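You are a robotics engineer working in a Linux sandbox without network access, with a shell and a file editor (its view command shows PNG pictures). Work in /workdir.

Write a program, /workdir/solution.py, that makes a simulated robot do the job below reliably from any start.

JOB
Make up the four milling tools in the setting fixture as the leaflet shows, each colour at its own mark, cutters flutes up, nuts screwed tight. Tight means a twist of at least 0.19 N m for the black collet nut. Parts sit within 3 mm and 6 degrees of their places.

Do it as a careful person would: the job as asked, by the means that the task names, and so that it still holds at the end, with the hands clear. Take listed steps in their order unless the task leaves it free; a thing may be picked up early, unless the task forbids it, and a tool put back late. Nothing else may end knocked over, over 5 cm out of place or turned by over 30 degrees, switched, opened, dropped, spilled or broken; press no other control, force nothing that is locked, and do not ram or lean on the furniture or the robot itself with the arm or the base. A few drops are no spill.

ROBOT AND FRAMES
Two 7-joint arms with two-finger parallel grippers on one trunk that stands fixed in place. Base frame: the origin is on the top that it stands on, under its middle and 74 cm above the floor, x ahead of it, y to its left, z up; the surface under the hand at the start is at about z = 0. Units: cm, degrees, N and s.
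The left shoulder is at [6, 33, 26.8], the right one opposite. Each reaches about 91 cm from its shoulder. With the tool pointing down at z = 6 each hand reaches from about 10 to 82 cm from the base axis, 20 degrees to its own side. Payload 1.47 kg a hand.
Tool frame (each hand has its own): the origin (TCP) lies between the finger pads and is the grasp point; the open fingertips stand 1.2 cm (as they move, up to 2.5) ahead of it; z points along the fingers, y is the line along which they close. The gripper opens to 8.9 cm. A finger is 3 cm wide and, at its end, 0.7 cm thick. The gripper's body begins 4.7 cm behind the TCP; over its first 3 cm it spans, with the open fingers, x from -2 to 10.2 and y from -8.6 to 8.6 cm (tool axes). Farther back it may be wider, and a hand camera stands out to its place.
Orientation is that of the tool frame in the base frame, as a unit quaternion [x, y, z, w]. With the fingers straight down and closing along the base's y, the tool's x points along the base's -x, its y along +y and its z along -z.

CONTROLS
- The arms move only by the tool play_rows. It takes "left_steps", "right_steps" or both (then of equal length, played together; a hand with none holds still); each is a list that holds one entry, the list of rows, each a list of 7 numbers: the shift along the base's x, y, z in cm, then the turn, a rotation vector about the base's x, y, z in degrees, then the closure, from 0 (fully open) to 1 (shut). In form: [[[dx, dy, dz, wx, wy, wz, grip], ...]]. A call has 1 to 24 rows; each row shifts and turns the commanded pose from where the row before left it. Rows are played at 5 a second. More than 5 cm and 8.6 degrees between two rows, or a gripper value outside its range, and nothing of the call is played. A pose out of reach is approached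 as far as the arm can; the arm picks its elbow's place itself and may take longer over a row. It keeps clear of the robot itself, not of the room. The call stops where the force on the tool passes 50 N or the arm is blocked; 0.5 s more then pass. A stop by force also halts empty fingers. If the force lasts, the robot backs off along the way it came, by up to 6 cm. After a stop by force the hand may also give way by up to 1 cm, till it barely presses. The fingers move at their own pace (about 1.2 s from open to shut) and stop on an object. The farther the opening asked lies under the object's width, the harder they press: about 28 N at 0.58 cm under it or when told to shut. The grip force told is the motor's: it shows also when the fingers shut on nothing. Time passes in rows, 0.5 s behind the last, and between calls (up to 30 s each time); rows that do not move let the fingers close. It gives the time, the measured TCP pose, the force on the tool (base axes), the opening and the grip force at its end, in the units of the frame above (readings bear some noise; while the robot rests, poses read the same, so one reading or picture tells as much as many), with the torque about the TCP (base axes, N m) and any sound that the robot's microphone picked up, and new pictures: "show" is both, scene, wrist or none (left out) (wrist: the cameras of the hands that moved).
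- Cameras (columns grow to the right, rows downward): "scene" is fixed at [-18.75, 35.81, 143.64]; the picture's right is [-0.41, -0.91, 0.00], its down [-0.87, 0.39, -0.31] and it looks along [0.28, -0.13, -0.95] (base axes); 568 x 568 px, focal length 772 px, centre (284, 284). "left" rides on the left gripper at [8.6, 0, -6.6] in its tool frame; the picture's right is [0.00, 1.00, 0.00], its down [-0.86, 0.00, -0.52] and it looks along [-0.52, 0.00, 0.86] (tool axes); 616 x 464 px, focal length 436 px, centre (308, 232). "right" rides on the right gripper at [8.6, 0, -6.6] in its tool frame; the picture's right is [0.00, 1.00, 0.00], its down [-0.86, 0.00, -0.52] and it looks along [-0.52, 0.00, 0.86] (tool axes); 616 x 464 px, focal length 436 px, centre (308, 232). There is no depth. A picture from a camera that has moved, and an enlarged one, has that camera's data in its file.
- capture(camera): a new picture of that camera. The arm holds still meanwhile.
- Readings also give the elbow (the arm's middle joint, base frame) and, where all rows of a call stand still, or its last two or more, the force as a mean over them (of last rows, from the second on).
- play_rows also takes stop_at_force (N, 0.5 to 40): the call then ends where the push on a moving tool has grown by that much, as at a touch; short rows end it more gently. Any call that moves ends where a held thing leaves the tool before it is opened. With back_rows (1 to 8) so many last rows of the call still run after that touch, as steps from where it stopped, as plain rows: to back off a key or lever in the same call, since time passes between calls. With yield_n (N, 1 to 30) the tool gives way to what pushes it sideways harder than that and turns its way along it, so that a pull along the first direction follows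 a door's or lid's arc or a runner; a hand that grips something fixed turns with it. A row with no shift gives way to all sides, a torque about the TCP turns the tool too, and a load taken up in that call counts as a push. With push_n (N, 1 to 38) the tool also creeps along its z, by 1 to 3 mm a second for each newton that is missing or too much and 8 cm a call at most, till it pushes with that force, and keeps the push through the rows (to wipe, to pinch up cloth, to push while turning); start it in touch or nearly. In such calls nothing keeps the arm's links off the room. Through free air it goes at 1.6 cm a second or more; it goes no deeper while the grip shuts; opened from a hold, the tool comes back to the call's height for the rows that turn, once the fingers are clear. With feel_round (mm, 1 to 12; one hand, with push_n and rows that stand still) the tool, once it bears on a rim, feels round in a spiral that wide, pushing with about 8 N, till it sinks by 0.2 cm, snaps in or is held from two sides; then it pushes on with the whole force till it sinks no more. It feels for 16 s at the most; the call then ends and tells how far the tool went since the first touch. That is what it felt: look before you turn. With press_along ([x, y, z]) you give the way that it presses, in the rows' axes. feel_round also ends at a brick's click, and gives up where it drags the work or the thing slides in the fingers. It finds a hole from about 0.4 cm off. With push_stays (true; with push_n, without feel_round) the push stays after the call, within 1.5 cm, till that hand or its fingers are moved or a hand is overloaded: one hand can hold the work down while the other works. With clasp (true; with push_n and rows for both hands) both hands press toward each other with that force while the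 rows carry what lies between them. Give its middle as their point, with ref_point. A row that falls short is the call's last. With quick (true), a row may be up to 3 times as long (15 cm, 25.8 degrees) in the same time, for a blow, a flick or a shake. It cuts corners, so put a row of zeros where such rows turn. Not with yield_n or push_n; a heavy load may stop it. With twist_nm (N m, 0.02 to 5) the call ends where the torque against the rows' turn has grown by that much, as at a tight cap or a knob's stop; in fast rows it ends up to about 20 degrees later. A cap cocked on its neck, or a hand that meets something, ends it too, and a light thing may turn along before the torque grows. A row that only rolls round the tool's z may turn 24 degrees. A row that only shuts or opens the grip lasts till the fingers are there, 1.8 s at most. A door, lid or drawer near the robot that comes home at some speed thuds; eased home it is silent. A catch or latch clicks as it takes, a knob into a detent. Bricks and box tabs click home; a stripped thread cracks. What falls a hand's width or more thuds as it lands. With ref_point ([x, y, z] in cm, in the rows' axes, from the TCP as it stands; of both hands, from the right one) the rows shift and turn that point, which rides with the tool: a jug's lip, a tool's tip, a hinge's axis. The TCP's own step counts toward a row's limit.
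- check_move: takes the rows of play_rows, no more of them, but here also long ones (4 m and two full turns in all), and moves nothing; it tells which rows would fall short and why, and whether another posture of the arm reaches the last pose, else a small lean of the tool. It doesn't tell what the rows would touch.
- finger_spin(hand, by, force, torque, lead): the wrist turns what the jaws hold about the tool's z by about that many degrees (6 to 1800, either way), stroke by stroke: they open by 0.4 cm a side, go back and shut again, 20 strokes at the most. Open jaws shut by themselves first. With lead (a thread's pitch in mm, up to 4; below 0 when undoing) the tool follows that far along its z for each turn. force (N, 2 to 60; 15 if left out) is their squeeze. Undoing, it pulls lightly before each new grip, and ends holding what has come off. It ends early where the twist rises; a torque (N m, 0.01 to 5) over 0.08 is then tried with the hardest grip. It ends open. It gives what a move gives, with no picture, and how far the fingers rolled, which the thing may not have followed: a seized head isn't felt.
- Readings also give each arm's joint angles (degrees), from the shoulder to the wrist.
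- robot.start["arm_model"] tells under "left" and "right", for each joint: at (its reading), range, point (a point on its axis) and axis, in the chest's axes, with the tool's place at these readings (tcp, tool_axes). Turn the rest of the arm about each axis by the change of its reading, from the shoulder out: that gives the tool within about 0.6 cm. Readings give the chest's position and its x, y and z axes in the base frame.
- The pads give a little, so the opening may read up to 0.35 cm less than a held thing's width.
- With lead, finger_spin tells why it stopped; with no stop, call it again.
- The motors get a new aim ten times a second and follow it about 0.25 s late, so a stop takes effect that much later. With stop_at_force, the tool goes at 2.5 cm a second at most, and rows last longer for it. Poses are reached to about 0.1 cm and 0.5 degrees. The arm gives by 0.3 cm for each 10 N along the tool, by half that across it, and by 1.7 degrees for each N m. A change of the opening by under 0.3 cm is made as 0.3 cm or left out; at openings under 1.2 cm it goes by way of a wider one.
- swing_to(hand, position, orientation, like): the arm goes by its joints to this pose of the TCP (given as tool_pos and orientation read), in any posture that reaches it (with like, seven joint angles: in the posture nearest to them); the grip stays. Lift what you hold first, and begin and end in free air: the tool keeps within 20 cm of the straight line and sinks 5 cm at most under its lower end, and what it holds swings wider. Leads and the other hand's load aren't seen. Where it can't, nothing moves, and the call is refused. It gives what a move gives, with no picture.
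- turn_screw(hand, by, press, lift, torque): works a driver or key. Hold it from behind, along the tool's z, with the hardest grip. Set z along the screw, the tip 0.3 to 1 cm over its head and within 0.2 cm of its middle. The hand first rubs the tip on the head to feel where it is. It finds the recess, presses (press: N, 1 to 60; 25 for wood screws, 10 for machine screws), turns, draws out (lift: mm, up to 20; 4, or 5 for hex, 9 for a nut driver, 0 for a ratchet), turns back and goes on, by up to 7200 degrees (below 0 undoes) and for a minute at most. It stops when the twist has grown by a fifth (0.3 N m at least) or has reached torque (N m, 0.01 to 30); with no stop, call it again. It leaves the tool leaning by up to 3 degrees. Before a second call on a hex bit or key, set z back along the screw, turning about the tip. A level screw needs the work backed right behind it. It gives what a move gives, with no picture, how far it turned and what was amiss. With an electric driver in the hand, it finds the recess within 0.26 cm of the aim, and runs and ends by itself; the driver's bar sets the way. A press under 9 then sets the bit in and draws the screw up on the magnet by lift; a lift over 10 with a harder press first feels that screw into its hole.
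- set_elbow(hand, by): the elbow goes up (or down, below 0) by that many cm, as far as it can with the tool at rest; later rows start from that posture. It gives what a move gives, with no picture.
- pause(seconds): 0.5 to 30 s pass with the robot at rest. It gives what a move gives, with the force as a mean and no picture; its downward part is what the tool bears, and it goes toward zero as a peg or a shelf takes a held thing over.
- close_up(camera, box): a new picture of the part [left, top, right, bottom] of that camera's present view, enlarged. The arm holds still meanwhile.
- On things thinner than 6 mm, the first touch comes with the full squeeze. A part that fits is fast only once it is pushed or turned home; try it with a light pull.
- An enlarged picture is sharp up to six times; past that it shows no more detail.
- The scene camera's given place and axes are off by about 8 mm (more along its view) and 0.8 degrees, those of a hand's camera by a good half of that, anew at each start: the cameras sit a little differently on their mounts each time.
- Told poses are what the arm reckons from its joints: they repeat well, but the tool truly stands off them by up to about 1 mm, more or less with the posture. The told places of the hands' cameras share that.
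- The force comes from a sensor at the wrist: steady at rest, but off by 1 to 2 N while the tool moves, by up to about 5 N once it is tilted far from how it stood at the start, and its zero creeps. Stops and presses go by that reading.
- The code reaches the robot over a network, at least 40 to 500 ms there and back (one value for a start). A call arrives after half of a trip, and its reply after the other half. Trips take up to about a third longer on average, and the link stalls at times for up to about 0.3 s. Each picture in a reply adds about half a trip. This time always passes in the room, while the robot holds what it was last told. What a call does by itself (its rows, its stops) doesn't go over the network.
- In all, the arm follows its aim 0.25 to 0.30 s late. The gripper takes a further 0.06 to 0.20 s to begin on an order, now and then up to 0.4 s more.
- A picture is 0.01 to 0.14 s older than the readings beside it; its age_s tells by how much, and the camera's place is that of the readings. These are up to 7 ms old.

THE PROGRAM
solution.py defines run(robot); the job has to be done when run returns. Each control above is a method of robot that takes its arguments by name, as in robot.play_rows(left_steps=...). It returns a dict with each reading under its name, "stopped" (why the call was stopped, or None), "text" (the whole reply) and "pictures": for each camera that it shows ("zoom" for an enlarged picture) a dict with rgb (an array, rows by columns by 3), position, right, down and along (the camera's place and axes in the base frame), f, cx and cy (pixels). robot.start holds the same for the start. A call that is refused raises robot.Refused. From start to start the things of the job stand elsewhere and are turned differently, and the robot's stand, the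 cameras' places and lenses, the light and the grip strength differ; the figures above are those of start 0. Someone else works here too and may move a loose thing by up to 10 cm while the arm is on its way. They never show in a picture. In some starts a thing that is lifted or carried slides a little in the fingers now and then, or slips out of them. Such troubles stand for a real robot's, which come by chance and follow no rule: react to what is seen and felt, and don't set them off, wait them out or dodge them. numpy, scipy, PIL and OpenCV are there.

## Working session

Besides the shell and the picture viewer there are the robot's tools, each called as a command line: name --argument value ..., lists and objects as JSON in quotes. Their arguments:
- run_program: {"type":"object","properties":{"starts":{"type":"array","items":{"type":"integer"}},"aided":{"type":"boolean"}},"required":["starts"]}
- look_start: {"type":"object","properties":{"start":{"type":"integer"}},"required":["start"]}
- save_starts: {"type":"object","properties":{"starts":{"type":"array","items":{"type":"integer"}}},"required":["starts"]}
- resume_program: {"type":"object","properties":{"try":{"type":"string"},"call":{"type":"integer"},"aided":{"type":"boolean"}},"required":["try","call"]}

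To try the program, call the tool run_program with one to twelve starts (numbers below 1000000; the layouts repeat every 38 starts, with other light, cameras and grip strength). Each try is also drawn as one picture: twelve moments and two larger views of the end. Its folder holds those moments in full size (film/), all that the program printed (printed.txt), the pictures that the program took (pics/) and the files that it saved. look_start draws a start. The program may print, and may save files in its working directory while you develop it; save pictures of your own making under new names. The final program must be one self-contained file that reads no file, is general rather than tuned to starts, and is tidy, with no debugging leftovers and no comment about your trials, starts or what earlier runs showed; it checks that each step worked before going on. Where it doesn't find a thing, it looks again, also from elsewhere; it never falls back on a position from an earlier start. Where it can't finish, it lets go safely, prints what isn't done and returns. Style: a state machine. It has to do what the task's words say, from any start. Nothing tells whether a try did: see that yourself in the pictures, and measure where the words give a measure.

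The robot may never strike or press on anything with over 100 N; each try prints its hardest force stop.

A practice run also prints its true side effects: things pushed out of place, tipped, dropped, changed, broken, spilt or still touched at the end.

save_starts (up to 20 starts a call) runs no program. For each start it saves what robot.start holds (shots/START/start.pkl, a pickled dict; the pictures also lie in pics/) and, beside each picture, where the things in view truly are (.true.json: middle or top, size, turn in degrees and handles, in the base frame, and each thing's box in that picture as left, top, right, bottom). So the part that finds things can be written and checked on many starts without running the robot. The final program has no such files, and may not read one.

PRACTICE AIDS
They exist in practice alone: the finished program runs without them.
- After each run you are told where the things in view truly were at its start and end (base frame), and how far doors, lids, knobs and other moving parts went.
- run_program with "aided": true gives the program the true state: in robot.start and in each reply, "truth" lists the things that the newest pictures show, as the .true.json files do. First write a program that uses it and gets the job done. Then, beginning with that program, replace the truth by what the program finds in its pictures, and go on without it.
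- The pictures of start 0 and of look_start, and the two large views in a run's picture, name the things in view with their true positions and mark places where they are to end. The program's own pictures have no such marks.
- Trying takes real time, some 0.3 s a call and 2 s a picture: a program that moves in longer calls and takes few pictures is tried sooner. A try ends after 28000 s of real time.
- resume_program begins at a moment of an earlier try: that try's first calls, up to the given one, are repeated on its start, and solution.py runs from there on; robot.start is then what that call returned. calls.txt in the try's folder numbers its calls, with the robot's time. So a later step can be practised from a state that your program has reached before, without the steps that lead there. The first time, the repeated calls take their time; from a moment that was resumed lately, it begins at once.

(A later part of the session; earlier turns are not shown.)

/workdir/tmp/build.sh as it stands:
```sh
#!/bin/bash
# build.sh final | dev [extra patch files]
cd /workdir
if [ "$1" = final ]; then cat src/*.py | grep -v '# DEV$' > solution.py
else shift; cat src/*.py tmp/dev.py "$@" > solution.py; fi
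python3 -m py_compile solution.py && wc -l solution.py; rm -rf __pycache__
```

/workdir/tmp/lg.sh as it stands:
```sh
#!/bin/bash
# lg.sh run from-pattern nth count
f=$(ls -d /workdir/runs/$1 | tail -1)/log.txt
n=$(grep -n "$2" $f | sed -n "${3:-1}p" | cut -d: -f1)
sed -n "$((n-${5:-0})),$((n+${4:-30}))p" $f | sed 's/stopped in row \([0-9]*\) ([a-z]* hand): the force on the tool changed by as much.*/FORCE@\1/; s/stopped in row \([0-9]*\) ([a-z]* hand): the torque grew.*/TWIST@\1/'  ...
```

```bash
cd /workdir && cat src/60_arm.py src/70_plan.py
```

```text
# ---------------------------------------------------------------- the arms

HIGH = 38.0             # a height of the TCP that clears everything on the bench
TRAVEL_GAP = 2.2
BERTH = 3.0             # how much wider the way round the light leaflet is
UPPER_ARM, FOREARM, FOREARM_KINK = 29.77, 35.12, 12.75
WRIST_BACK, WRIST_ASIDE = 24.7, 7.6
WRIST_NEAREST, WRIST_FARTHEST, MOST_ROLL = 15.5, 63.3, 158.0
STILL = [0.0] * 6


def least_width(part):
    """Fingers that close farther than this do not hold the part."""
    return 0.4 * part.shape.width


class Link:
    """The robot and its latest readings."""

    def __init__(self, robot):
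        self.robot, self.latest = robot, robot.start


class Arm:
    """One arm. Its roll is the yaw of the tool counted from the direction in which the arm reaches out."""

    def __init__(self, link, name):
        self.link, self.name, self.side = link, name, 1 if name == "left" else -1
        self.base, other_base = ARM_BASES[::self.side]
        self.shoulder, self.other_shoulder = ARM_BASES[::self.side] + link.latest["chest position"][2] * UP
        self.posts = np.vstack([circle(self.base, 6.0, 99), circle(other_base, 8.0, 99), circle(POLE, 3.0, 99)])
        self.camera, self.opening = Camera(), FULL_OPENING
        self.fixture = None     # the fixture as this arm reckons it
        self.held = None        # the part in the fingers, in the tool frame

    def reading(self, name):
        return np.array(self.link.latest[f"{self.name}_{name}"], float)

    @property
    def pose(self):
        return Pose(self.reading("tool_pos"), Rotation.from_quat(self.reading("orientation")).as_matrix())

    @property
    def width(self):
        return float(self.reading("width"))

    @property
    def stopped(self):
        return self.link.latest["stopped"]

    def azimuth(self, place):
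        return heading(place - self.base)

    def polar(self, pose=None):
        """Radius, azimuth, height, roll, pitch and bank of a pose; by default of the present one."""
        roll = 0.0
        if pose is None:
            joints = self.reading("joint angles")
            pose, roll = self.pose, self.side * joints[6]
        (yaw, pitch, bank), azimuth = attitude(pose.axes), self.azimuth(pose.position)
        return np.array([flat_distance(pose.position, self.base), azimuth, pose.position[2],
                         roll + wrap(yaw - azimuth - roll), pitch, bank])

    def from_polar(self, radius, azimuth, height, roll, *tilts):
        return Pose(self.base + radius * direction(azimuth) + height * UP, tool_axes(azimuth + roll, *tilts))

    def posture(self, pose):
        """With the elbow on top: the wrist's place, its bend, and the roll of forearm and hand."""
        fingers = pose.axes[:, 2]
        back = pose.position - WRIST_BACK * fingers
        forearm = direction(self.azimuth(back))
        for _ in range(3):
            aside = unit(forearm - (forearm @ fingers) * fingers)
            reach = back - WRIST_ASIDE * aside - self.shoulder
            stretch, outward = np.sqrt(reach @ reach), unit(reach * [1, 1, 0])
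            cosine = (stretch ** 2 + FOREARM ** 2 - UPPER_ARM ** 2) / (2 * stretch * FOREARM)
            slope = np.arcsin(reach[2] / stretch) - np.arccos(min(cosine, 1)) - np.radians(FOREARM_KINK)
            forearm = np.cos(slope) * outward + np.sin(slope) * UP
        bent, under = unit(fingers - (fingers @ forearm) * forearm), np.sin(slope) * outward - np.cos(slope) * UP
        cosines = [forearm @ fingers, bent @ under, aside @ pose.axes[:, 0]]
        return self.shoulder + reach, *np.degrees(np.arccos(np.clip(cosines, -1, 1)))

    def strain(self, pose):
        """A cost that grows toward the limits of the joints, and is infinite beyond them."""
        wrist, bend, *rolls = self.posture(pose)
        stretch = np.linalg.norm(wrist - self.shoulder)
        spare = min(stretch - WRIST_NEAREST, WRIST_FARTHEST - stretch)
        if spare < 0 or max(rolls) > MOST_ROLL:
            return np.inf
        reach = wrist - self.base
        along = np.clip((POLE - self.base)[:2] @ reach[:2] / (reach[:2] @ reach[:2]), 0, 1)
        crowding = max(11 - flat_distance(self.base + along * reach, POLE), 0) ** 2 / 2
        crowding += max(26 - np.linalg.norm(pose.position - 20 * pose.axes[:, 2] - self.other_shoulder), 0) ** 2 / 20
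        return max(2.0 - spare, 0) ** 2 + 1.5 * (max(rolls) / MOST_ROLL) ** 6 + crowding

    def cost(self, pose, opening, obstacles):
        """The strain of a pose together with a cost for each part of the hand that comes close to something."""
        strain = self.strain(pose)
        if strain == np.inf:
            return strain
        gaps = clearances(pose, hand_boxes(opening), np.vstack([obstacles, self.posts]))
        liked = np.where(np.arange(len(gaps)) < len(finger_boxes(opening)), 1.2, 3.0)
        return np.inf if gaps.min() < 0.05 else strain + 1.4 * liked @ np.maximum(1 - gaps / liked, 0) ** 3

    def route(self, goal, obstacles, start=None, held=None):
        """Poses that lead up, straight or round the shoulder over the obstacles, and down to the goal."""
        first, last = self.polar(start), self.polar(goal)
        boxes, routes = hand_boxes(FULL_OPENING), []
        if held:
            boxes = hand_boxes(held.shape.width) + [tuple(zip(held.cloud.min(axis=0), held.cloud.max(axis=0)))]
        radius, azimuth, height, roll, *tilts = last - first
        arc = np.radians(abs(azimuth)) * max(first[0], last[0])
        count = int(max(np.linalg.norm([radius, height, arc]) / 4.2, np.linalg.norm([azimuth + roll, *tilts]) / 8.2)) + 2
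        straight = -arc * np.radians(abs(azimuth)) / 8
        for bow in (straight, 0.0, -0.24 * arc):
            polars = np.linspace(first, last, count)
            polars[:, 0] += bow * np.sin(np.linspace(0, np.pi, count))
            way, floor = [self.from_polar(*polar) for polar in polars], min(first[2], last[2])
            for pose in way:
                while clearances(pose.no_lower_than(floor), boxes, obstacles).min() < TRAVEL_GAP:
                    floor += 0.5
            way = [pose.no_lower_than(floor) for pose in way]
            trouble = max(min(self.cost(pose, FULL_OPENING, obstacles[:0]), 50) for pose in way)
            routes.append((floor + 0.3 * abs(bow - straight) + trouble, way[int(floor <= first[2]):count - int(floor <= last[2])]))
        return min(routes, key=lambda pair: pair[0])[1] + [goal]

    def steps(self, poses):
        """Shift and turn from each pose to the next, beginning at the present one."""
        return [np.concatenate([b.position - a.position, turn_vector(b.axes @ a.axes.T)])
                for a, b in zip([self.pose, *poses], poses)]

    def arguments(self, rows):
        closure = 1 - self.opening / FULL_OPENING
        return {f"{self.name}_steps": [[[*map(float, row), float(closure)] for row in rows]]}

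    def can_follow(self, poses):
        try:
            return "fall short" not in self.link.robot.check_move(**self.arguments(self.steps(poses)))["text"]
        except self.link.robot.Refused:
            return False

    def play(self, rows, look=False, **options):
        """Plays the rows till one is stopped. With look it gives a view from where they end."""
        rows = list(rows) + [STILL] * (2 if look else 0)
        while rows:
            now, rows = rows[:24], rows[24:]
            show = "wrist" if look and not rows else "none"
            self.link.latest = self.link.robot.play_rows(**self.arguments(now), show=show, **options)
            if self.stopped:
                return None
        if look:
            return View(self.link.latest["pictures"][self.name], self.camera, self.reading("tool_pos"), self.width)
        return None

    def follow(self, poses, stride=4.8, **options):
        rows = []
        for step in self.steps(poses):
            count = int(max(np.linalg.norm(step[:3]) / stride, np.linalg.norm(step[3:]) / 8.5)) + 1
            rows += [step / count] * count
        return self.play(rows, **options)

    def go(self, *poses, **options):
        """Follows the poses and makes sure of the arrival, with the held part."""
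        view = self.follow(poses, **options)
        reason = self.stopped
        self.check_hold()
        miss = self.steps(poses[-1:])[0]
        if reason or np.linalg.norm(miss[:3]) > 0.7 or np.linalg.norm(miss[3:]) > 3:
            raise Trouble(f"the {self.name} hand did not get there: {reason or 'out of reach'}")
        return view

    def check_hold(self):
        if self.held and self.stopped:
            self.play([STILL] * 2)
        if self.held and self.width < least_width(self.held):
            part, self.held = self.held, None
            raise PartLost(f"the {part} has left the fingers")

    def grip(self, opening):
        self.opening = opening
        self.play([STILL])

    def roll_by(self, angle, pace=23.5, **options):
        """Turns the upright tool about its own axis; gives the angle through which it went."""
        count, before = int(abs(angle) / pace) + 1, self.polar()[3]
        self.play([[0, 0, 0, 0, 0, angle / count]] * count, **options)
        return self.polar()[3] - before

    def lift_elbow(self):
        """Lifts the elbow back over the arm when it has drifted to one side."""
        aside = (self.reading("elbow") - self.base) @ direction(self.polar()[1] + 90)
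        print(" elbow", round(aside, 1))  # DEV
        if abs(aside) > 5:
            self.link.latest = self.link.robot.set_elbow(hand=self.name, by=15)
            print(" elbow", round((self.reading("elbow") - self.base) @ direction(self.polar()[1] + 90), 1))  # DEV

    def parking(self):
        return self.from_polar(38.0, 60.0 * self.side, HIGH, -30.0 * self.side)


def vantage(target, distance, yaw, pitch=0.0):
    """The pose from which the hand's camera looks at the target."""
    axes = tool_axes(yaw, pitch)
    return Pose(target - axes @ (CAMERA_PLACE + distance * CAMERA_AXES[:, 2]), axes)


# ---------------------------------------------------------------- planning a transfer

THREAD_DEPTH, THREAD_PITCH = 0.45, 0.15
YAWS, BANKS = np.arange(0.0, 360.0, 15.0), (0, -14, 14, -25, 25)
HOVER = 1.3             # of a held part's foot over the entry


@dataclass(frozen=True, eq=False)
class Grip:
    """The ends of the pads on a part, at the height hold along it."""
    part: Part
    hold: float
    yaw: float
    pitch: float = 0.0
    bank: float = 0.0

    @cached_property
    def axes(self):
        return tool_axes(self.yaw, self.pitch, self.bank)

    @cached_property
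    def width(self):
        """Of the part between the fingers."""
        shape = self.part.shape
        if self.part.standing:
            return shape.width
        across = 2 * shape.radius_at(self.hold + np.array([-0.6, 0, 0.6])).max()
        skew = np.arcsin(min(abs(self.part.axis @ self.axes[:, 1]), 0.999))
        along = min(2 * max(self.hold, shape.length - self.hold), (3 + across * np.sin(skew)) / np.cos(skew))
        return across * np.cos(skew) + along * np.sin(skew)

    @property
    def opening(self):
        return min(self.width + (2.0 if self.part.standing else 1.0), FULL_OPENING)

    @cached_property
    def depth(self):
        """How far the pads reach past the part's middle; its floor limits that."""
        bank = np.radians(abs(self.bank))
        room = self.part.at(self.hold)[2] - self.part.floor - 0.08 - (self.opening / 2 + 0.7) * np.sin(bank)
        return min(0.55 if self.part.standing else 1.3, room / np.cos(bank))

    @cached_property
    def pose(self):
        lead, pitch = fingertip_lead(self.width), np.radians(self.pitch)
        down, pinch = np.array([-np.sin(pitch), 0, np.cos(pitch)]), np.array([-np.clip(1.4 * pitch, -0.5, 0.5), 0, lead - 1])
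        pinch += down * (abs(down) @ [1.5, 0, lead] - down @ pinch - self.depth)
        return Pose(self.part.at(self.hold) - self.axes @ pinch, self.axes)

    @property
    def over(self):
        """The pose with the fingertips well over the part."""
        return self.pose.raised(self.part.cloud[:, 2].max() - self.part.at(self.hold)[2] + self.depth + 2.8)

    @cached_property
    def held(self):
        """The part in the tool frame; if it is nearly square to the pads, they set it square."""
        part = self.pose.to_tool(self.part)
        if abs(part.axis[1]) > 0.22:
            return part
        return part.moved(0.0, turn_onto(part.axis, part.axis * [1, 0, 1]), part.at(self.hold))


def lean(part, yaw):
    """The angle by which a part's top leans toward yaw."""
    return np.degrees(np.arctan2(part.axis @ direction(yaw), part.axis[2]))


def lift_out(part):
    """How far a part is lifted to be free of what it stands in."""
    return max(part.floor - part.cloud[:, 2].min(), 0) + 1.0


def seat(fixture, kind, colour):
    """The part of that kind as it stands when it has been put in at that colour's station."""
    part = upright(kind, "black" if kind == "nut" else colour, fixture.hole(colour), shape_of(kind, colour).seated, PLATE_TOP)
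    return replace(part, slot=direction(fixture.yaw + 90)) if kind == "holder" else part


def plunge(seated):
    """How far the hand goes down from hovering to seating."""
    return seated.shape.entry + HOVER - seated.foot[2]


def bring(axes, held, goal):
    """The pose, turned much as the given axes are, in which the held part lies as the goal does."""
    pose = Pose(np.zeros(3), axes)
    part = pose.to_base(held)
    rotation = turn_onto(part.axis, goal.axis)
    if goal.slot is not None and part.slot is not None:
        twist = wrap(heading(goal.slot) - heading(rotation @ part.slot), 180)
        rotation = turn(UP * twist * (abs(twist) < 20)) @ rotation
    return pose.moved(goal.foot - part.foot, rotation, part.foot)


@dataclass(frozen=True, eq=False)
class Plan:
    """Which arm takes a part in which grip, and the axes of its hand where it puts it."""
    cost: float
    arm: Arm
    grip: Grip
    put: np.ndarray
    stopover: Part = None   # the part as it is laid on the bench, if it needs a new grip to get to its station

    def kinship(self, other):
        """How much the two plans have in common, from 0 to 5."""
        alike = [(a * b).sum() > 2.7 for a, b in ((self.grip.axes, other.grip.axes), (self.put, other.put))]
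        return (self.arm is other.arm) * (1 + 2 * sum(alike))

    def hover(self, held, goal):
        return bring(self.put, held, goal).raised(3.0 if self.stopover else plunge(goal))


class Planner:
    """Finds the ways to take a part to its station."""

    def __init__(self, arms, bench, part, colour):
        self.arms, self.bench, self.part = arms, bench, part
        self.seats = {arm: seat(arm.fixture, part.kind, colour) for arm in arms}
        self.obstacles, self.round_seat = (bench.obstacles(but) for but in ([part], [part, *bench.stack(colour)]))
        self.way_out = bench.way_out(part)
        self.square_grips, self.onward = cache(self.square_grips), cache(self.onward)

    def rated(self, arm, grips):
        """Those of the grips that the arm can take, as (cost, grip), the best first."""
        found = []
        for grip in grips:
            if abs(grip.pitch) > 95 or grip.depth < 0.1 + 0.1 * grip.part.shape.width or grip.width > FULL_OPENING - 0.7:
                continue
            obstacles = self.round_seat if grip.part is self.seats[arm] else self.obstacles
            cost = arm.cost(grip.pose, grip.opening, obstacles)
            if cost < np.inf and grip.part is self.part and self.way_out.any():
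                cost += arm.cost(grip.pose.moved(self.way_out), grip.width, obstacles)
            if cost < np.inf and clearances(grip.pose, body_boxes(grip.opening)[1:], grip.part.cloud).min() > 0.3:
                cost += arm.strain(grip.pose.raised(8.0)) / 2 + abs(grip.pitch) / 20 + abs(grip.bank) / 8
                found += [(cost, grip)] if cost < np.inf else []
        return sorted(found, key=lambda pair: pair[0])

    def square_grips(self, arm, part, slant):
        """The rated grips that close squarely across the part, with that angle between the fingers and its axis."""
        if abs(part.axis[2]) < 0.978:
            yaws, banks = heading(part.axis) + np.array([0.0, 180.0]), BANKS if part is self.part else BANKS[:1]
        else:
            yaws, banks = YAWS + (0.0 if part.slot is None else heading(part.slot)), BANKS[:1]
        hold = part.shape.hold if part.standing else part.shape.holds[0]
        return self.rated(arm, [Grip(part, hold, yaw, wrap(slant - lean(part, yaw)), bank) for yaw in yaws for bank in banks])

    def pair_up(self, arm, takes, puts):
        """For each grip at the start, the plan with the best grip at the station."""
        def extra(take, put):
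            first, last = (wrap(grip.yaw - arm.azimuth(grip.part.foot)) for grip in (take, put))
            if take.part.slot is None:
                return abs(first - last) / 300
            to_slot, to_key = (wrap(grip.yaw - heading(grip.part.slot), 180) for grip in (take, put))
            return abs(first - last) / 300 + abs(to_slot) / 60 + 8 * (abs(wrap(to_slot - to_key, 180)) > 1)

        return [min((Plan(cost + more + extra(take, put), arm, take, put.axes) for more, put in puts),
                    key=lambda plan: plan.cost) for cost, take in takes if puts]

    def direct(self, part):
        """Plans from that pose of the part to its station, with ever more slant till there are enough good ones."""
        found = []
        for slant, arm in product(sorted(range(-90, 91, 10), key=abs), self.arms):
            if part.standing and sum(plan.cost < abs(slant) / 10 for plan in found) > 5:
                break
            takes = self.square_grips(arm, part, slant)
            found += takes and self.pair_up(arm, takes, self.square_grips(arm, self.seats[arm], slant))
        return found

    def onward(self, place, tilt, yaw):
        """The least cost of the way to the station from that pose on the bench."""
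        axis = turn(tilt * direction(yaw + 90)) @ UP
        laid = on_bench(Part(self.part.kind, self.part.colour, place - axis * self.part.shape.length / 2, axis))
        return min((plan.cost for plan in self.direct(laid)), default=np.inf)

    def stopovers(self):
        """Plans that lay the part on the open bench, so that it can go on to its station from there."""
        part, found = self.part, []
        spots = [(place, room - part.shape.length / 2) for place, room in self.bench.open_spots([part])]
        holds, banks = ([part.shape.hold], BANKS[:1]) if part.standing else (part.shape.holds, BANKS)
        grips = [Grip(part, *choice) for choice in product(holds, YAWS + heading(part.axis), range(-30, 51, 10), banks)]
        for arm in self.arms:
            takes = [(cost + self.awkwardness(grip), grip) for cost, grip in self.rated(arm, grips)]
            ways = [(cost + abs(pitch) / 20, grip, pitch) for cost, grip in takes for pitch in self.resting_pitches(grip)]
            for (cost, grip, pitch), (place, room), yaw in product(sorted(ways, key=lambda way: way[0])[:8], spots, YAWS[::2]):
                put = tool_axes(yaw, pitch, grip.bank)
                laid = Pose(place, put).to_base(grip.held)
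                laid = on_bench(replace(laid, foot=place - laid.axis * part.shape.length / 2, slot=None))
                cost += arm.cost(bring(put, grip.held, laid).raised(1.0), grip.opening, self.obstacles)
                if cost < np.inf and room > 2.0:
                    rest = (0, 0) if laid.standing else (90, round(heading(laid.axis) / 30) * 30)
                    found.append(Plan(cost + self.onward(tuple(place), *rest) + 1 + 10 / room, arm, grip, put, laid))
        return [plan for plan in found if plan.cost < np.inf]

    def awkwardness(self, grip):
        """A cost for a grip that is askew or far from the part's middle."""
        along = abs(self.part.axis @ grip.axes[:, 1])
        return 8 * along * np.sqrt(1.01 - along ** 2) + along + 2 * (grip.hold in self.part.shape.holds[2:])

    def resting_pitches(self, grip):
        """The pitches of the hand at which the part, let go on the bench, stays upright or comes to lie on its side."""
        part, now = self.part, lean(self.part, grip.yaw)
        if part.tilt < 50:
            leans = [0] if part.kind in ("collet", "nut") else [-70, 70]
        else:
            leans = [now] if part.tilt < 125 else [-110, 110]
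        return [pitch for pitch in wrap(grip.pitch + now - np.array(leans)) if -41 < pitch < 61]

    def rehearsal(self, plan):
        """A few poses along the whole way of the plan, for the robot to check."""
        arm, grip, goal = plan.arm, plan.grip, plan.stopover or self.seats[plan.arm]
        there = arm.route(grip.over, self.bench.obstacles(berth=BERTH))
        across = arm.route(plan.hover(grip.held, goal), self.bench.obstacles([self.part], BERTH), grip.pose, grip.held)
        return [*thinned(there), grip.pose, *thinned(across), bring(plan.put, grip.held, goal)]


def thinned(poses):
    return [poses[i] for i in sorted({*np.linspace(0, max(len(poses) - 2, 0), 9).astype(int), len(poses) - 1})]


def free_sweep(arm, bench, colour):
    """The cost and the widest range of roll in which this arm can turn the nut of that station."""
    nut = seat(arm.fixture, "nut", colour)
    obstacles, rolls = bench.obstacles(but=bench.stack(colour)), np.arange(-140.0, 141.0, 10.0)
    poses = [Grip(nut, nut.shape.hold, arm.azimuth(nut.foot) + roll).pose.raised(-THREAD_DEPTH) for roll in rolls]
    boxes, tall = hand_boxes(nut.shape.width + 1), np.vstack([arm.posts, *bench.sheet()])
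    free = [clearances(pose, boxes, obstacles).min() > 0.4 and clearances(pose, boxes, tall).min() > 2.5 for pose in poses]
    spans = [(low, high) for low, high in combinations(range(len(rolls)), 2) if all(free[low:high + 1])]
    low, high = max(spans, key=lambda span: span[1] - span[0], default=(0, 0))
    middle = poses[(low + high) // 2]
    cost = arm.strain(middle) + arm.strain(middle.raised(8.0)) + (30 / (high - low) if high - low > 5 else np.inf)
    return cost, rolls[low], rolls[high]
```

```bash
cd /workdir && tmp/build.sh dev
```

```text
1897 solution.py
```

run_program --starts '[125]' --aided true

```text
start 125: the program ran to its end; ended at 1396 s after 847 calls; force stops 0; side effects: none; picture: runs/023_start125/film.png
truly, at the start (base frame, cm): red tool holder middle [45.3, 31.6, 6.8], turned -97.0 degrees; red collet middle [32.1, -38.4, 2.3], turned -80.0 degrees; red milling cutter middle [43.8, -39.2, 4.8], turned -84.0 degrees; yellow tool holder middle [37.7, 36.4, 6.8], turned -162.0 degrees; yellow collet middle [34.1, -49.1, 2.3], turned -80.0 degrees; yellow milling cutter middle [42.7, -28.4, 4.8], turned -84.0 degrees; green tool holder middle [40.6, 24.0, 6.8], turned -52.0 degrees; green collet middle [31.2, -33.1, 2.3], turned -80.0 degrees; green milling cutter middle [43.2, -33.8, 4.8], turned -84.0 degrees; blue tool holder middle [32.9, 28.7, 6.8], turned -112.0 degrees; blue collet middle [33.1, -43.8, 2.3], turned -80.0 degrees; blue milling cutter middle [42.1, -23.0, 4.8], turned -84.0 degrees; black collet nut middle [15.9, -18.1, 1.3], turned 118.0 degrees; black collet nut middle [15.8, -31.7, 1.3], turned 94.0 degrees; black collet nut middle [17.5, -38.6, 1.3], turned 73.0 degrees; black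 collet nut middle [12.9, -54.4, 1.3], turned 117.0 degrees
truly, at the end (base frame, cm): red tool holder middle [29.0, 8.5, 6.8], turned -91.0 degrees; red collet middle [29.0, 8.6, 12.3], turned -5.0 degrees; red milling cutter middle [29.0, 8.6, 14.6], turned -11.0 degrees; yellow tool holder middle [29.0, -0.5, 6.8], turned 89.0 degrees; yellow collet middle [29.0, -0.5, 12.3], turned 11.0 degrees; yellow milling cutter middle [29.0, -0.4, 14.6], turned -41.0 degrees; green tool holder middle [29.0, -9.5, 6.8], turned -91.0 degrees; green collet middle [29.0, -9.4, 12.3], turned -32.0 degrees; green milling cutter middle [29.0, -9.4, 14.6], turned -39.0 degrees; blue tool holder middle [29.0, -18.5, 6.8], turned 90.0 degrees; blue collet middle [29.0, -18.5, 12.3], turned -15.0 degrees; blue milling cutter middle [29.0, -18.5, 14.6], turned -69.0 degrees; black collet nut middle [29.0, 8.5, 13.0], turned 152.0 degrees; black collet nut middle [15.8, -31.7, 1.3], turned 94.0 degrees; black collet nut middle [29.0, -0.5, 13.0], turned -180.0 degrees; black collet nut middle [29.0, -9.5, 13.0], turned -131.0 degrees
search: the right hand did not get there: out of reach
Traceback (most recent call last):
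RuntimeError: DEV watchdog

CRASH
REAL 1401 CPU 171
```

```bash
cd /workdir && grep -v '^  #' runs/023_start125/log.txt | grep -v 'STATE\|elbow' | cut -c1-200 | head -150
```

```text
 calibration right Fixture(origin=array([28.99216898, -4.97247938,  7.79998996]), yaw=np.float64(-0.09160949214391412)) 0.9330007127583749 [ 0.53 -0.06  0.01 -0.04  0.04 -0.42] [1.04 1.01 0.96]
 calibration left Fixture(origin=array([28.99082569, -4.94865408,  7.80001291]), yaw=np.float64(-0.17231885578963985)) 0.9060931899641577 [-0.19 -0.35 -0.24 -0.25 -0.14 -0.16] [1.06 1.01 0.93]
 plan red holder [45.28 31.58  0.8 ] 0 7.8 left cost 0.3 hold 9.5 w 3.6 [-97.   0.   0.] [-90.   0.   0.] None
 locate red holder 0.82 [-0.    0.08 -0.01] 0.2
 locate red holder 0.75 [-0.01 -0.03 -0.01] 0.4
 held red holder 0.72 0.73 [ 0.02  0.04 -0.02] 0.2
 proud 0.68
 seated red holder 0.84 [-0.03 -0.03  0.07]
 plan yellow holder [37.64 36.35  0.8 ] 0 7.8 left cost 0.2 hold 9.5 w 3.6 [18. -0.  0.] [-90.   0.   0.] None
 locate yellow holder 0.78 [ 0.02  0.02 -0.03] 0.2
 locate yellow holder 0.74 [0.02 0.01 0.  ] 0.3
 held yellow holder 0.7 0.71 [-0.07  0.   -0.02] 0.4
 proud -0.0
 seated yellow holder 0.82 [ 0.03 -0.03 -0.03]
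 plan green holder [40.54 23.96  0.8 ] 0 7.8 left cost 0.0 hold 9.5 w 3.6 [-52.  -0.   0.] [-90.   0.   0.] None
 locate green holder 0.83 [-0.01  0.01 -0.03] 0.2
 locate green holder 0.75 [ 0.01 -0.01  0.03] 0.3
 held green holder 0.66 0.68 [ 0.02 -0.    0.  ] 0.1
 proud 0.0
 seated green holder 0.82 [-0.03 -0.03 -0.03]
 plan blue holder [32.85 28.73  0.8 ] 0 7.8 left cost 0.4 hold 9.5 w 3.6 [69.  0.  0.] [-90.   0.   0.] None
 locate blue holder 0.85 [ 0.04  0.03 -0.03] 0.3
 locate blue holder 0.72 [0.01 0.03 0.02] 0.4
 held blue holder 0.58 0.65 [-0.08  0.   -0.02] 0.4
 proud -0.06
 seated blue holder 0.83 [ 0.03 -0.1   0.07]
 plan red collet [ 32.12 -38.42   0.58] 0 1.8 right cost 0.0 hold 2.7 w 2.5 [-45.   0.   0.] [30. -0.  0.] None
 locate red collet 0.87 [0.03 0.01 0.01] 0.0
 locate red collet 0.83 [ 0. -0.  0.] 0.1
 held red collet 0.75 0.79 [ 0.11 -0.01 -0.06] 0.5
 proud 0.04
 seated red collet 0.93 [-0.03  0.03 -0.03]
 plan yellow collet [ 34.02 -49.05   0.58] 0 1.8 right cost 0.0 hold 2.7 w 2.5 [-30.  -0.   0.] [60. -0.  0.] None
 locate yellow collet 0.8 [ 0.05 -0.03  0.04] 0.1
 locate yellow collet 0.85 [ 0.02 -0.01  0.03] 0.3
 held yellow collet 0.56 0.59 [ 0.12  0.   -0.04] 0.9
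 proud -0.04
 seated yellow collet 0.93 [ 0.03 -0.1  -0.12]
 plan green collet [ 31.18 -33.12   0.58] 0 1.8 right cost 0.0 hold 2.7 w 2.5 [-30.  -0.   0.] [15.  0.  0.] None
 locate green collet 0.89 [-0.    0.04 -0.  ] 0.1
 locate green collet 0.81 [-0. -0. -0.] 0.2
 held green collet 0.58 0.66 [ 0.14 -0.02 -0.07] 1.0
 proud 0.0
 seated green collet 0.89 [0.03 0.03 0.07]
 plan blue collet [ 33.04 -43.69   0.58] 0 1.8 right cost 0.0 hold 2.7 w 2.5 [-30.  -0.   0.] [30. -0.  0.] None
 locate blue collet 0.86 [ 0.02 -0.01  0.02] 0.0
 locate blue collet 0.83 [-0.02 -0.01 -0.02] 0.2
 held blue collet 0.81 0.88 [ 0.15 -0.   -0.07] 1.1
 proud 0.07
 seated blue collet 0.89 [ 0.03  0.03 -0.03]
 plan red cutter [ 43.86 -39.12   0.8 ] 0 2.8 right cost 0.0 hold 6.0 w 0.6 [-15.   0.   0.] [60. -0.  0.] None
 locate red cutter 0.7 [-0.14  0.02 -0.01] 0.1
 locate red cutter 0.68 [-0.01 -0.01 -0.01] 0.1
 held red cutter 0.65 0.66 [ 0.01 -0.    0.02] 0.4
 proud -0.02
 seated red cutter 0.58 [-0.1  -0.03 -0.03]
 plan yellow cutter [ 42.6  -28.52   0.8 ] 0 2.8 right cost 0.0 hold 6.0 w 0.8 [15.  0.  0.] [60. -0.  0.] None
 locate yellow cutter 0.76 [ 0.02  0.13 -0.01] 0.1
 locate yellow cutter 0.69 [-0.01 -0.01  0.01] 0.1
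 held yellow cutter 0.72 0.71 [ 0.02 -0.01 -0.03] 0.1
 proud -0.03
 seated yellow cutter 0.55 [-0.03 -0.03 -0.12]
 plan green cutter [ 43.2  -33.77   0.8 ] 0 2.8 right cost 0.0 hold 6.0 w 1.0 [0. 0. 0.] [45. -0.  0.] None
 locate green cutter 0.75 [-0.04  0.01 -0.01] 0.0
 locate green cutter 0.7 [ 0.02 -0.02  0.  ] 0.1
 held green cutter 0.65 0.68 [-0.01  0.01 -0.  ] 0.1
 proud -0.02
 seated green cutter 0.49 [-0.03 -0.1  -0.22]
 plan blue cutter [ 42.2  -23.02   0.8 ] 0 2.8 right cost 0.0 hold 6.0 w 1.2 [15.  0.  0.] [30. -0.  0.] None
 locate blue cutter 0.63 [-0.12  0.01 -0.01] 0.1
 locate blue cutter 0.66 [ 0.02 -0.02  0.02] 0.1
 held blue cutter 0.75 0.74 [-0.01 -0.01  0.01] 0.0
 proud -0.0
 seated blue cutter 0.52 [0.1  0.03 0.17]
 plan black nut [ 15.91 -18.1   -0.  ] 0 0.0 right cost 3.2 hold 1.3 w 4.2 [135. -30.   0.] [165. -30.   0.] None
 locate black nut 0.86 [ 0.04 -0.02 -0.  ] 0.3
 locate black nut 0.74 [-0.08  0.06  0.07] 0.4
 held black nut 0.79 0.77 [ 0.03 -0.01 -0.01] 0.2
 proud 0.63
 seated black nut 0.83 [ 0.1  -0.03 -0.03]
 tight 1079 0.32
 plan black nut [ 17.51 -38.5   -0.  ] 0 0.0 right cost 3.3 hold 1.3 w 4.2 [-45. -30.   0.] [ 60. -30.   0.] None
 locate black nut 0.76 [-0.07 -0.02  0.  ] 0.2
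 locate black nut 0.72 [ 0.06 -0.05  0.05] 0.3
 held black nut 0.71 0.74 [ 0.07  0.   -0.05] 0.2
 proud 0.05
 seated black nut 0.71 [ 0.03 -0.1  -0.03]
 tight 1072 0.34
 plan black nut [ 12.96 -54.25  -0.  ] 0 0.0 right cost 1.0 hold 1.3 w 4.2 [-75. -10.   0.] [ 45. -10.   0.] None
 locate black nut 0.83 [-0.03 -0.11 -0.02] 0.2
 locate black nut 0.84 [ 0.   -0.02  0.03] 0.4
 held black nut 0.84 0.85 [-0.03 -0.01  0.01] 0.1
 proud 0.02
 seated black nut 0.88 [-0.03 -0.03 -0.03]
 tight 1069 0.53
approach: no hand can take the black nut to its place
 truth black collet nut [29.0, 8.5, 13.0] 152.0 0
 truth black collet nut [15.8, -31.7, 1.3] 94.0 0
 truth black collet nut [29.0, -0.5, 13.0] -180.0 0
 truth black collet nut [29.0, -9.5, 13.0] -131.0 0
 plan black nut [ 15.72 -31.57  -0.  ] 0 0.0 right cost 6.2 hold 1.3 w 4.2 [ 15. -30.   0.] [-15. -30.   0.] None
 locate black nut 0.71 [ 0.   -0.13 -0.02] 0.2
 locate black nut 0.69 [0.06 0.04 0.05] 0.4
grasp: the right hand did not get there: out of reach
 truth black collet nut [29.0, 8.5, 13.0] 152.0 0
 truth black collet nut [15.8, -31.7, 1.3] 94.0 0
 truth black collet nut [29.0, -0.5, 13.0] -180.0 0
recover: the right hand did not get there: out of reach
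 truth black collet nut [29.0, 8.5, 13.0] 152.0 0
 truth black collet nut [15.8, -31.7, 1.3] 94.0 0
 truth black collet nut [29.0, -0.5, 13.0] -180.0 0
 leads []
 leads []
 leads []
 leads []
 leads []
 leads []
 leads []
 leads []
search: the right hand did not get there: out of reach
 truth black collet nut [29.0, 8.5, 13.0] 152.0 0
 truth black collet nut [15.8, -31.7, 1.3] 94.0 0
 truth black collet nut [29.0, -0.5, 13.0] -180.0 0
 leads [(np.float64(3.2), np.float64(15.0), np.float64(-32.0), np.float64(1.0)), (np.float64(3.2), np.float64(15.0), np.float64(-32.0), np.float64(1.0)), (np.float64(3.1), np.float64(15.0), np.float64
 seated black nut 0.13 [ 0.03 -0.03 -0.31]
 seated black nut 0.16 [-0.1  0.1 -0.5]
 examine black nut [ 29.55 -18.58  12.31] 8 [0.16 0.2  0.21 0.21 0.31 0.33 0.43]
 seated black nut 0.12 [ 0.03 -0.03 -0.31]
 examine black nut [ 29.71 -17.59   6.98] 178 [0.2  0.24 0.26 0.3 ]
 seated black nut 0.14 [ 0.1  0.1 -0.5]
 examine black nut [ 29.17 -17.76   8.23] 151 [0.14 0.16 0.22 0.28 0.29 0.33 0.34 0.38 0.47]
 examine black nut [29.   -8.34  6.42] 174 [0.14 0.17 0.24 0.26]
 examine black nut [27.17 -7.45  7.65] 102 [-0.07 -0.05 -0.04  0.02  0.04  0.2   0.28  0.42]
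 leads []
 leads [(np.float64(3.8), np.float64(31.0), np.float64(-18.0), np.float64(8.0)), (np.float64(3.8), np.float64(31.0), np.float64(-18.0), np.float64(8.0)), (np.float64(3.8), np.float64(31.0), np.float64
 seated black nut 0.12 [ 0.1  -0.1  -0.31]
 examine black nut [ 29.55 -17.15   9.26] 82 [0.02 0.07 0.31 0.33]
 seated black nut 0.17 [-0.03 -0.1  -0.41]
 examine black nut [ 29.24 -17.94   9.32] 156 [-0.01  0.13  0.25  0.25  0.27  0.3   0.31  0.35  0.5 ]
 seated black nut 0.08 [-0.1 -0.1 -0.5]
 examine black nut [ 29.61 -18.25   7.95] 173 [0.23 0.23 0.25 0.27]
 seated black nut 0.13 [ 0.1  0.1 -0.6]
 examine black nut [ 29.29 -17.75   7.72] 174 [0.11 0.15 0.15 0.17 0.25 0.27 0.28 0.37 0.43]
 examine black nut [31.63 -9.59  7.04] 85 [0.02 0.04 0.27 0.38]
 examine black nut [31.56 -8.84  6.24] 84 [0.02 0.06 0.09 0.12 0.16 0.21 0.27 0.35 0.36]
 leads [(np.float64(2.8), np.float64(30.0), np.float64(-18.0), np.float64(7.0)), (np.float64(2.8), np.float64(30.0), np.float64(-17.0), np.float64(7.0)), (np.float64(2.8), np.float64(30.0), np.float64
 examine black nut [30.29 -4.17 14.45] 21 [-0.01  0.02  0.04  0.4 ]
 examine black nut [31.04 -4.81 13.88] 96 [-0.05 -0.01 -0.01  0.03  0.03  0.04  0.13  0.23  0.35]
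 leads [(np.float64(2.8), np.float64(29.0), np.float64(-18.0), np.float64(11.0)), (np.float64(2.7), np.float64(29.0), np.float64(-16.0), np.float64(8.0)), (np.float64(2.7), np.float64(29.0), np.float6
 examine black nut [28.87  0.31  8.71] 157 [0.11 0.16 0.18 0.32]
```

```bash
cd /workdir && J=1 W=330 tmp/lg.sh 023_start125 'approach: no hand' 1 3 14; echo ......;  J=1 W=330 tmp/lg.sh 023_start125 'grasp: the right' 1 22 16
```

```text
  #589 check_move  left hand would fall short: row 9, 10, 11, 12 (row 9: the arm would meet the other arm; short by 0.9 cm and 0.0 degrees; another posture of the arm reaches the last pose)
  #590 1 l 907.8 24.97,65.83,38 yp 29.5,0.0 F -0.1,-0.4,-0.7 Tz 0.0 w 5.56 0.0 j -41,-19,-15,110,-5,88,-26
 elbow -5.0
  #591 set_elbow r 908.8 24.98,-65.9,38.02 yp -30.1,-0.1 F -0.4,0.5,0.6 Tz -0.01 w 6.16 0.1 j -28,-20,-26,110,-8,89,-22 right hand out of reach, approached as far as the arm can: row 1
 elbow -5.0
  #592 check_move  right hand would fall short: row 10, 11, 12, 14, 15, 16, 17 (row 10: the arm would meet the robot's body; short by 1.9 cm and 2.0 degrees; another posture of the arm reaches the last pose)
  #593 1 r 910.1 24.98,-65.89,38.02 yp -30.1,0.1 F -0.4,0.3,0.4 Tz -0.01 w 6.16 0.1 j -28,-21,-25,110,-9,88,-21
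 elbow 2.8
  #594 check_move  left hand would fall short: row 4, 5, 6, 7, 8, 9, 10, 11, 12, 13, 14, 15, 16, 17, 18, 19, 20, 21, 22 (row 4: the arm would meet the robot's body; short by 7.3 cm and 5.0 degrees; another posture of th
  #595 1 l 911.4 24.99,65.95,37.99 yp 30.1,0.0 F 0,-0.2,-0.4 Tz 0.0 w 5.56 0.0 j -41,-19,-15,110,-5,88,-25
 elbow -5.1
  #596 set_elbow r 912.5 24.98,-65.89,38.02 yp -30.1,0.1 F -0.3,0.4,0.5 Tz -0.01 w 6.16 0.1 j -28,-21,-25,110,-9,88,-21 right hand out of reach, approached as far as the arm can: row 1
 elbow -5.1
  #597 check_move  right hand would fall short: row 10, 11, 12 (row 10: the arm would meet the robot's body; short by 1.8 cm and 2.0 degrees; another posture of the arm reaches the last pose)
approach: no hand can take the black nut to its place
  #598 capture scene 
 truth black collet nut [29.0, 8.5, 13.0] 152.0 0
 truth black collet nut [15.8, -31.7, 1.3] 94.0 0
......
 STATE CHOOSE nut blue
 STATE APPROACH nut blue
 elbow -5.1
  #601 set_elbow r 917.0 24.98,-65.89,38.02 yp -30.1,0.1 F -0.3,0.5,0.5 Tz 0.0 w 8.16 0.0 j -28,-21,-25,110,-9,88,-21 right hand out of reach, approached as far as the arm can: row 1
 elbow -5.1
  #602 check_move  every row is in reach
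 plan black nut [ 15.72 -31.57  -0.  ] 0 0.0 right cost 6.2 hold 1.3 w 4.2 [ 15. -30.   0.] [-15. -30.   0.] None
  #603 17 r 921.6 15.93,-31.5,8.15 yp 14.9,-29.9 F -0.3,0.6,1.2 Tz 0.08 w 6.16 0.1 j 0,-37,14,174,6,72,-9
 locate black nut 0.71 [ 0.   -0.13 -0.02] 0.2
 STATE GRASP nut blue
  #604 1 r 922.8 16,-31.63,6.21 yp 15.4,-30.1 F -0.5,0.6,1.1 Tz 0.07 w 6.16 0.2 j 0,-31,15,175,6,66,-8
  #605 7 r 924.9 16,-31.63,3.77 yp 14.9,-30.0 F -0.4,0.4,1 Tz 0.04 w 6.16 0.1 j -1,-24,15,176,5,58,-8
 locate black nut 0.69 [0.06 0.04 0.05] 0.4
  #606 1 r 926.1 16,-31.63,3.62 yp 15.0,-29.8 F -0.5,0.4,1.2 Tz 0.05 w 6.16 0.0 j -1,-24,16,176,5,57,-7
  #607 1 r 927.7 16,-31.63,3.63 yp 15.0,-29.7 F -0.4,-0.1,1.5 Tz 0.05 w 4.12 25.6 j -1,-24,16,176,5,57,-7
  #608 2 r 928.6 16,-31.63,3.63 yp 15.0,-29.7 F -0.6,0,1.5 Tz 0.05 w 4.12 25.7 j -1,-24,16,176,5,57,-7 right hand out of reach, approached as far as the arm can: row 1 (row 1: the arm would meet the robot's body; short by 0.4 cm and 0.0 degrees)
grasp: the right hand did not get there: out of reach
  #609 capture scene 
 truth black collet nut [29.0, 8.5, 13.0] 152.0 0
 truth black collet nut [15.8, -31.7, 1.3] 94.0 0
 truth black collet nut [29.0, -0.5, 13.0] -180.0 0
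 STATE RECOVER nut blue
  #610 3 r 929.9 16,-31.63,3.63 yp 15.0,-29.7 F -0.5,0,1.5 Tz 0.05 w 4.12 25.4 j -1,-24,16,176,5,57,-7 right hand out of reach, approached as far as the arm can: row 1 (row 1: the arm would meet the robot's body; short by 4.0 cm and 0.0 degrees)
recover: the right hand did not get there: out of reach
  #611 capture scene 
 truth black collet nut [29.0, 8.5, 13.0] 152.0 0
 truth black collet nut [15.8, -31.7, 1.3] 94.0 0
 truth black collet nut [29.0, -0.5, 13.0] -180.0 0
 STATE CHOOSE nut blue
 STATE SEARCH nut blue
 leads []
  #612 check_move  right hand would fall short: row 1, 2, 3, 4, 5, 6, 7, 8, 9 (row 1: the arm would meet the robot's body; short by 10.5 cm and 0.0 degrees; another posture of the arm reaches the last pose)
  #613 check_move  right hand would fall short: row 1, 2, 3, 4, 5, 6, 7, 8 (row 1: the arm would meet the robot's body; short by 1.0 cm and 0.0 degrees; another posture of the arm reaches the last pose)
 leads []
  #614 check_move  right hand would fall short: row 1, 2, 3, 4, 5, 6, 7, 8, 9, 10 (row 1: the arm would meet the robot's body; short by 1.0 cm and 0.0 degrees; another posture of the arm reaches the last pose)
  #615 check_move  right hand would fall short: row 1 (row 1: the arm would meet the robot's body; short by 1.0 cm and 0.0 degrees; another posture of the arm reaches the last pose)
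  #616 check_move  right hand would fall short: row 1 (row 1: the arm would meet the robot's body; short by 1.0 cm and 0.0 degrees; another posture of the arm reaches the last pose)
  #617 check_move  right hand would fall short: row 1, 2 (row 1: the arm would meet the robot's body; short by 1.0 cm and 0.0 degrees; another posture of the arm reaches the last pose)
 leads []
```

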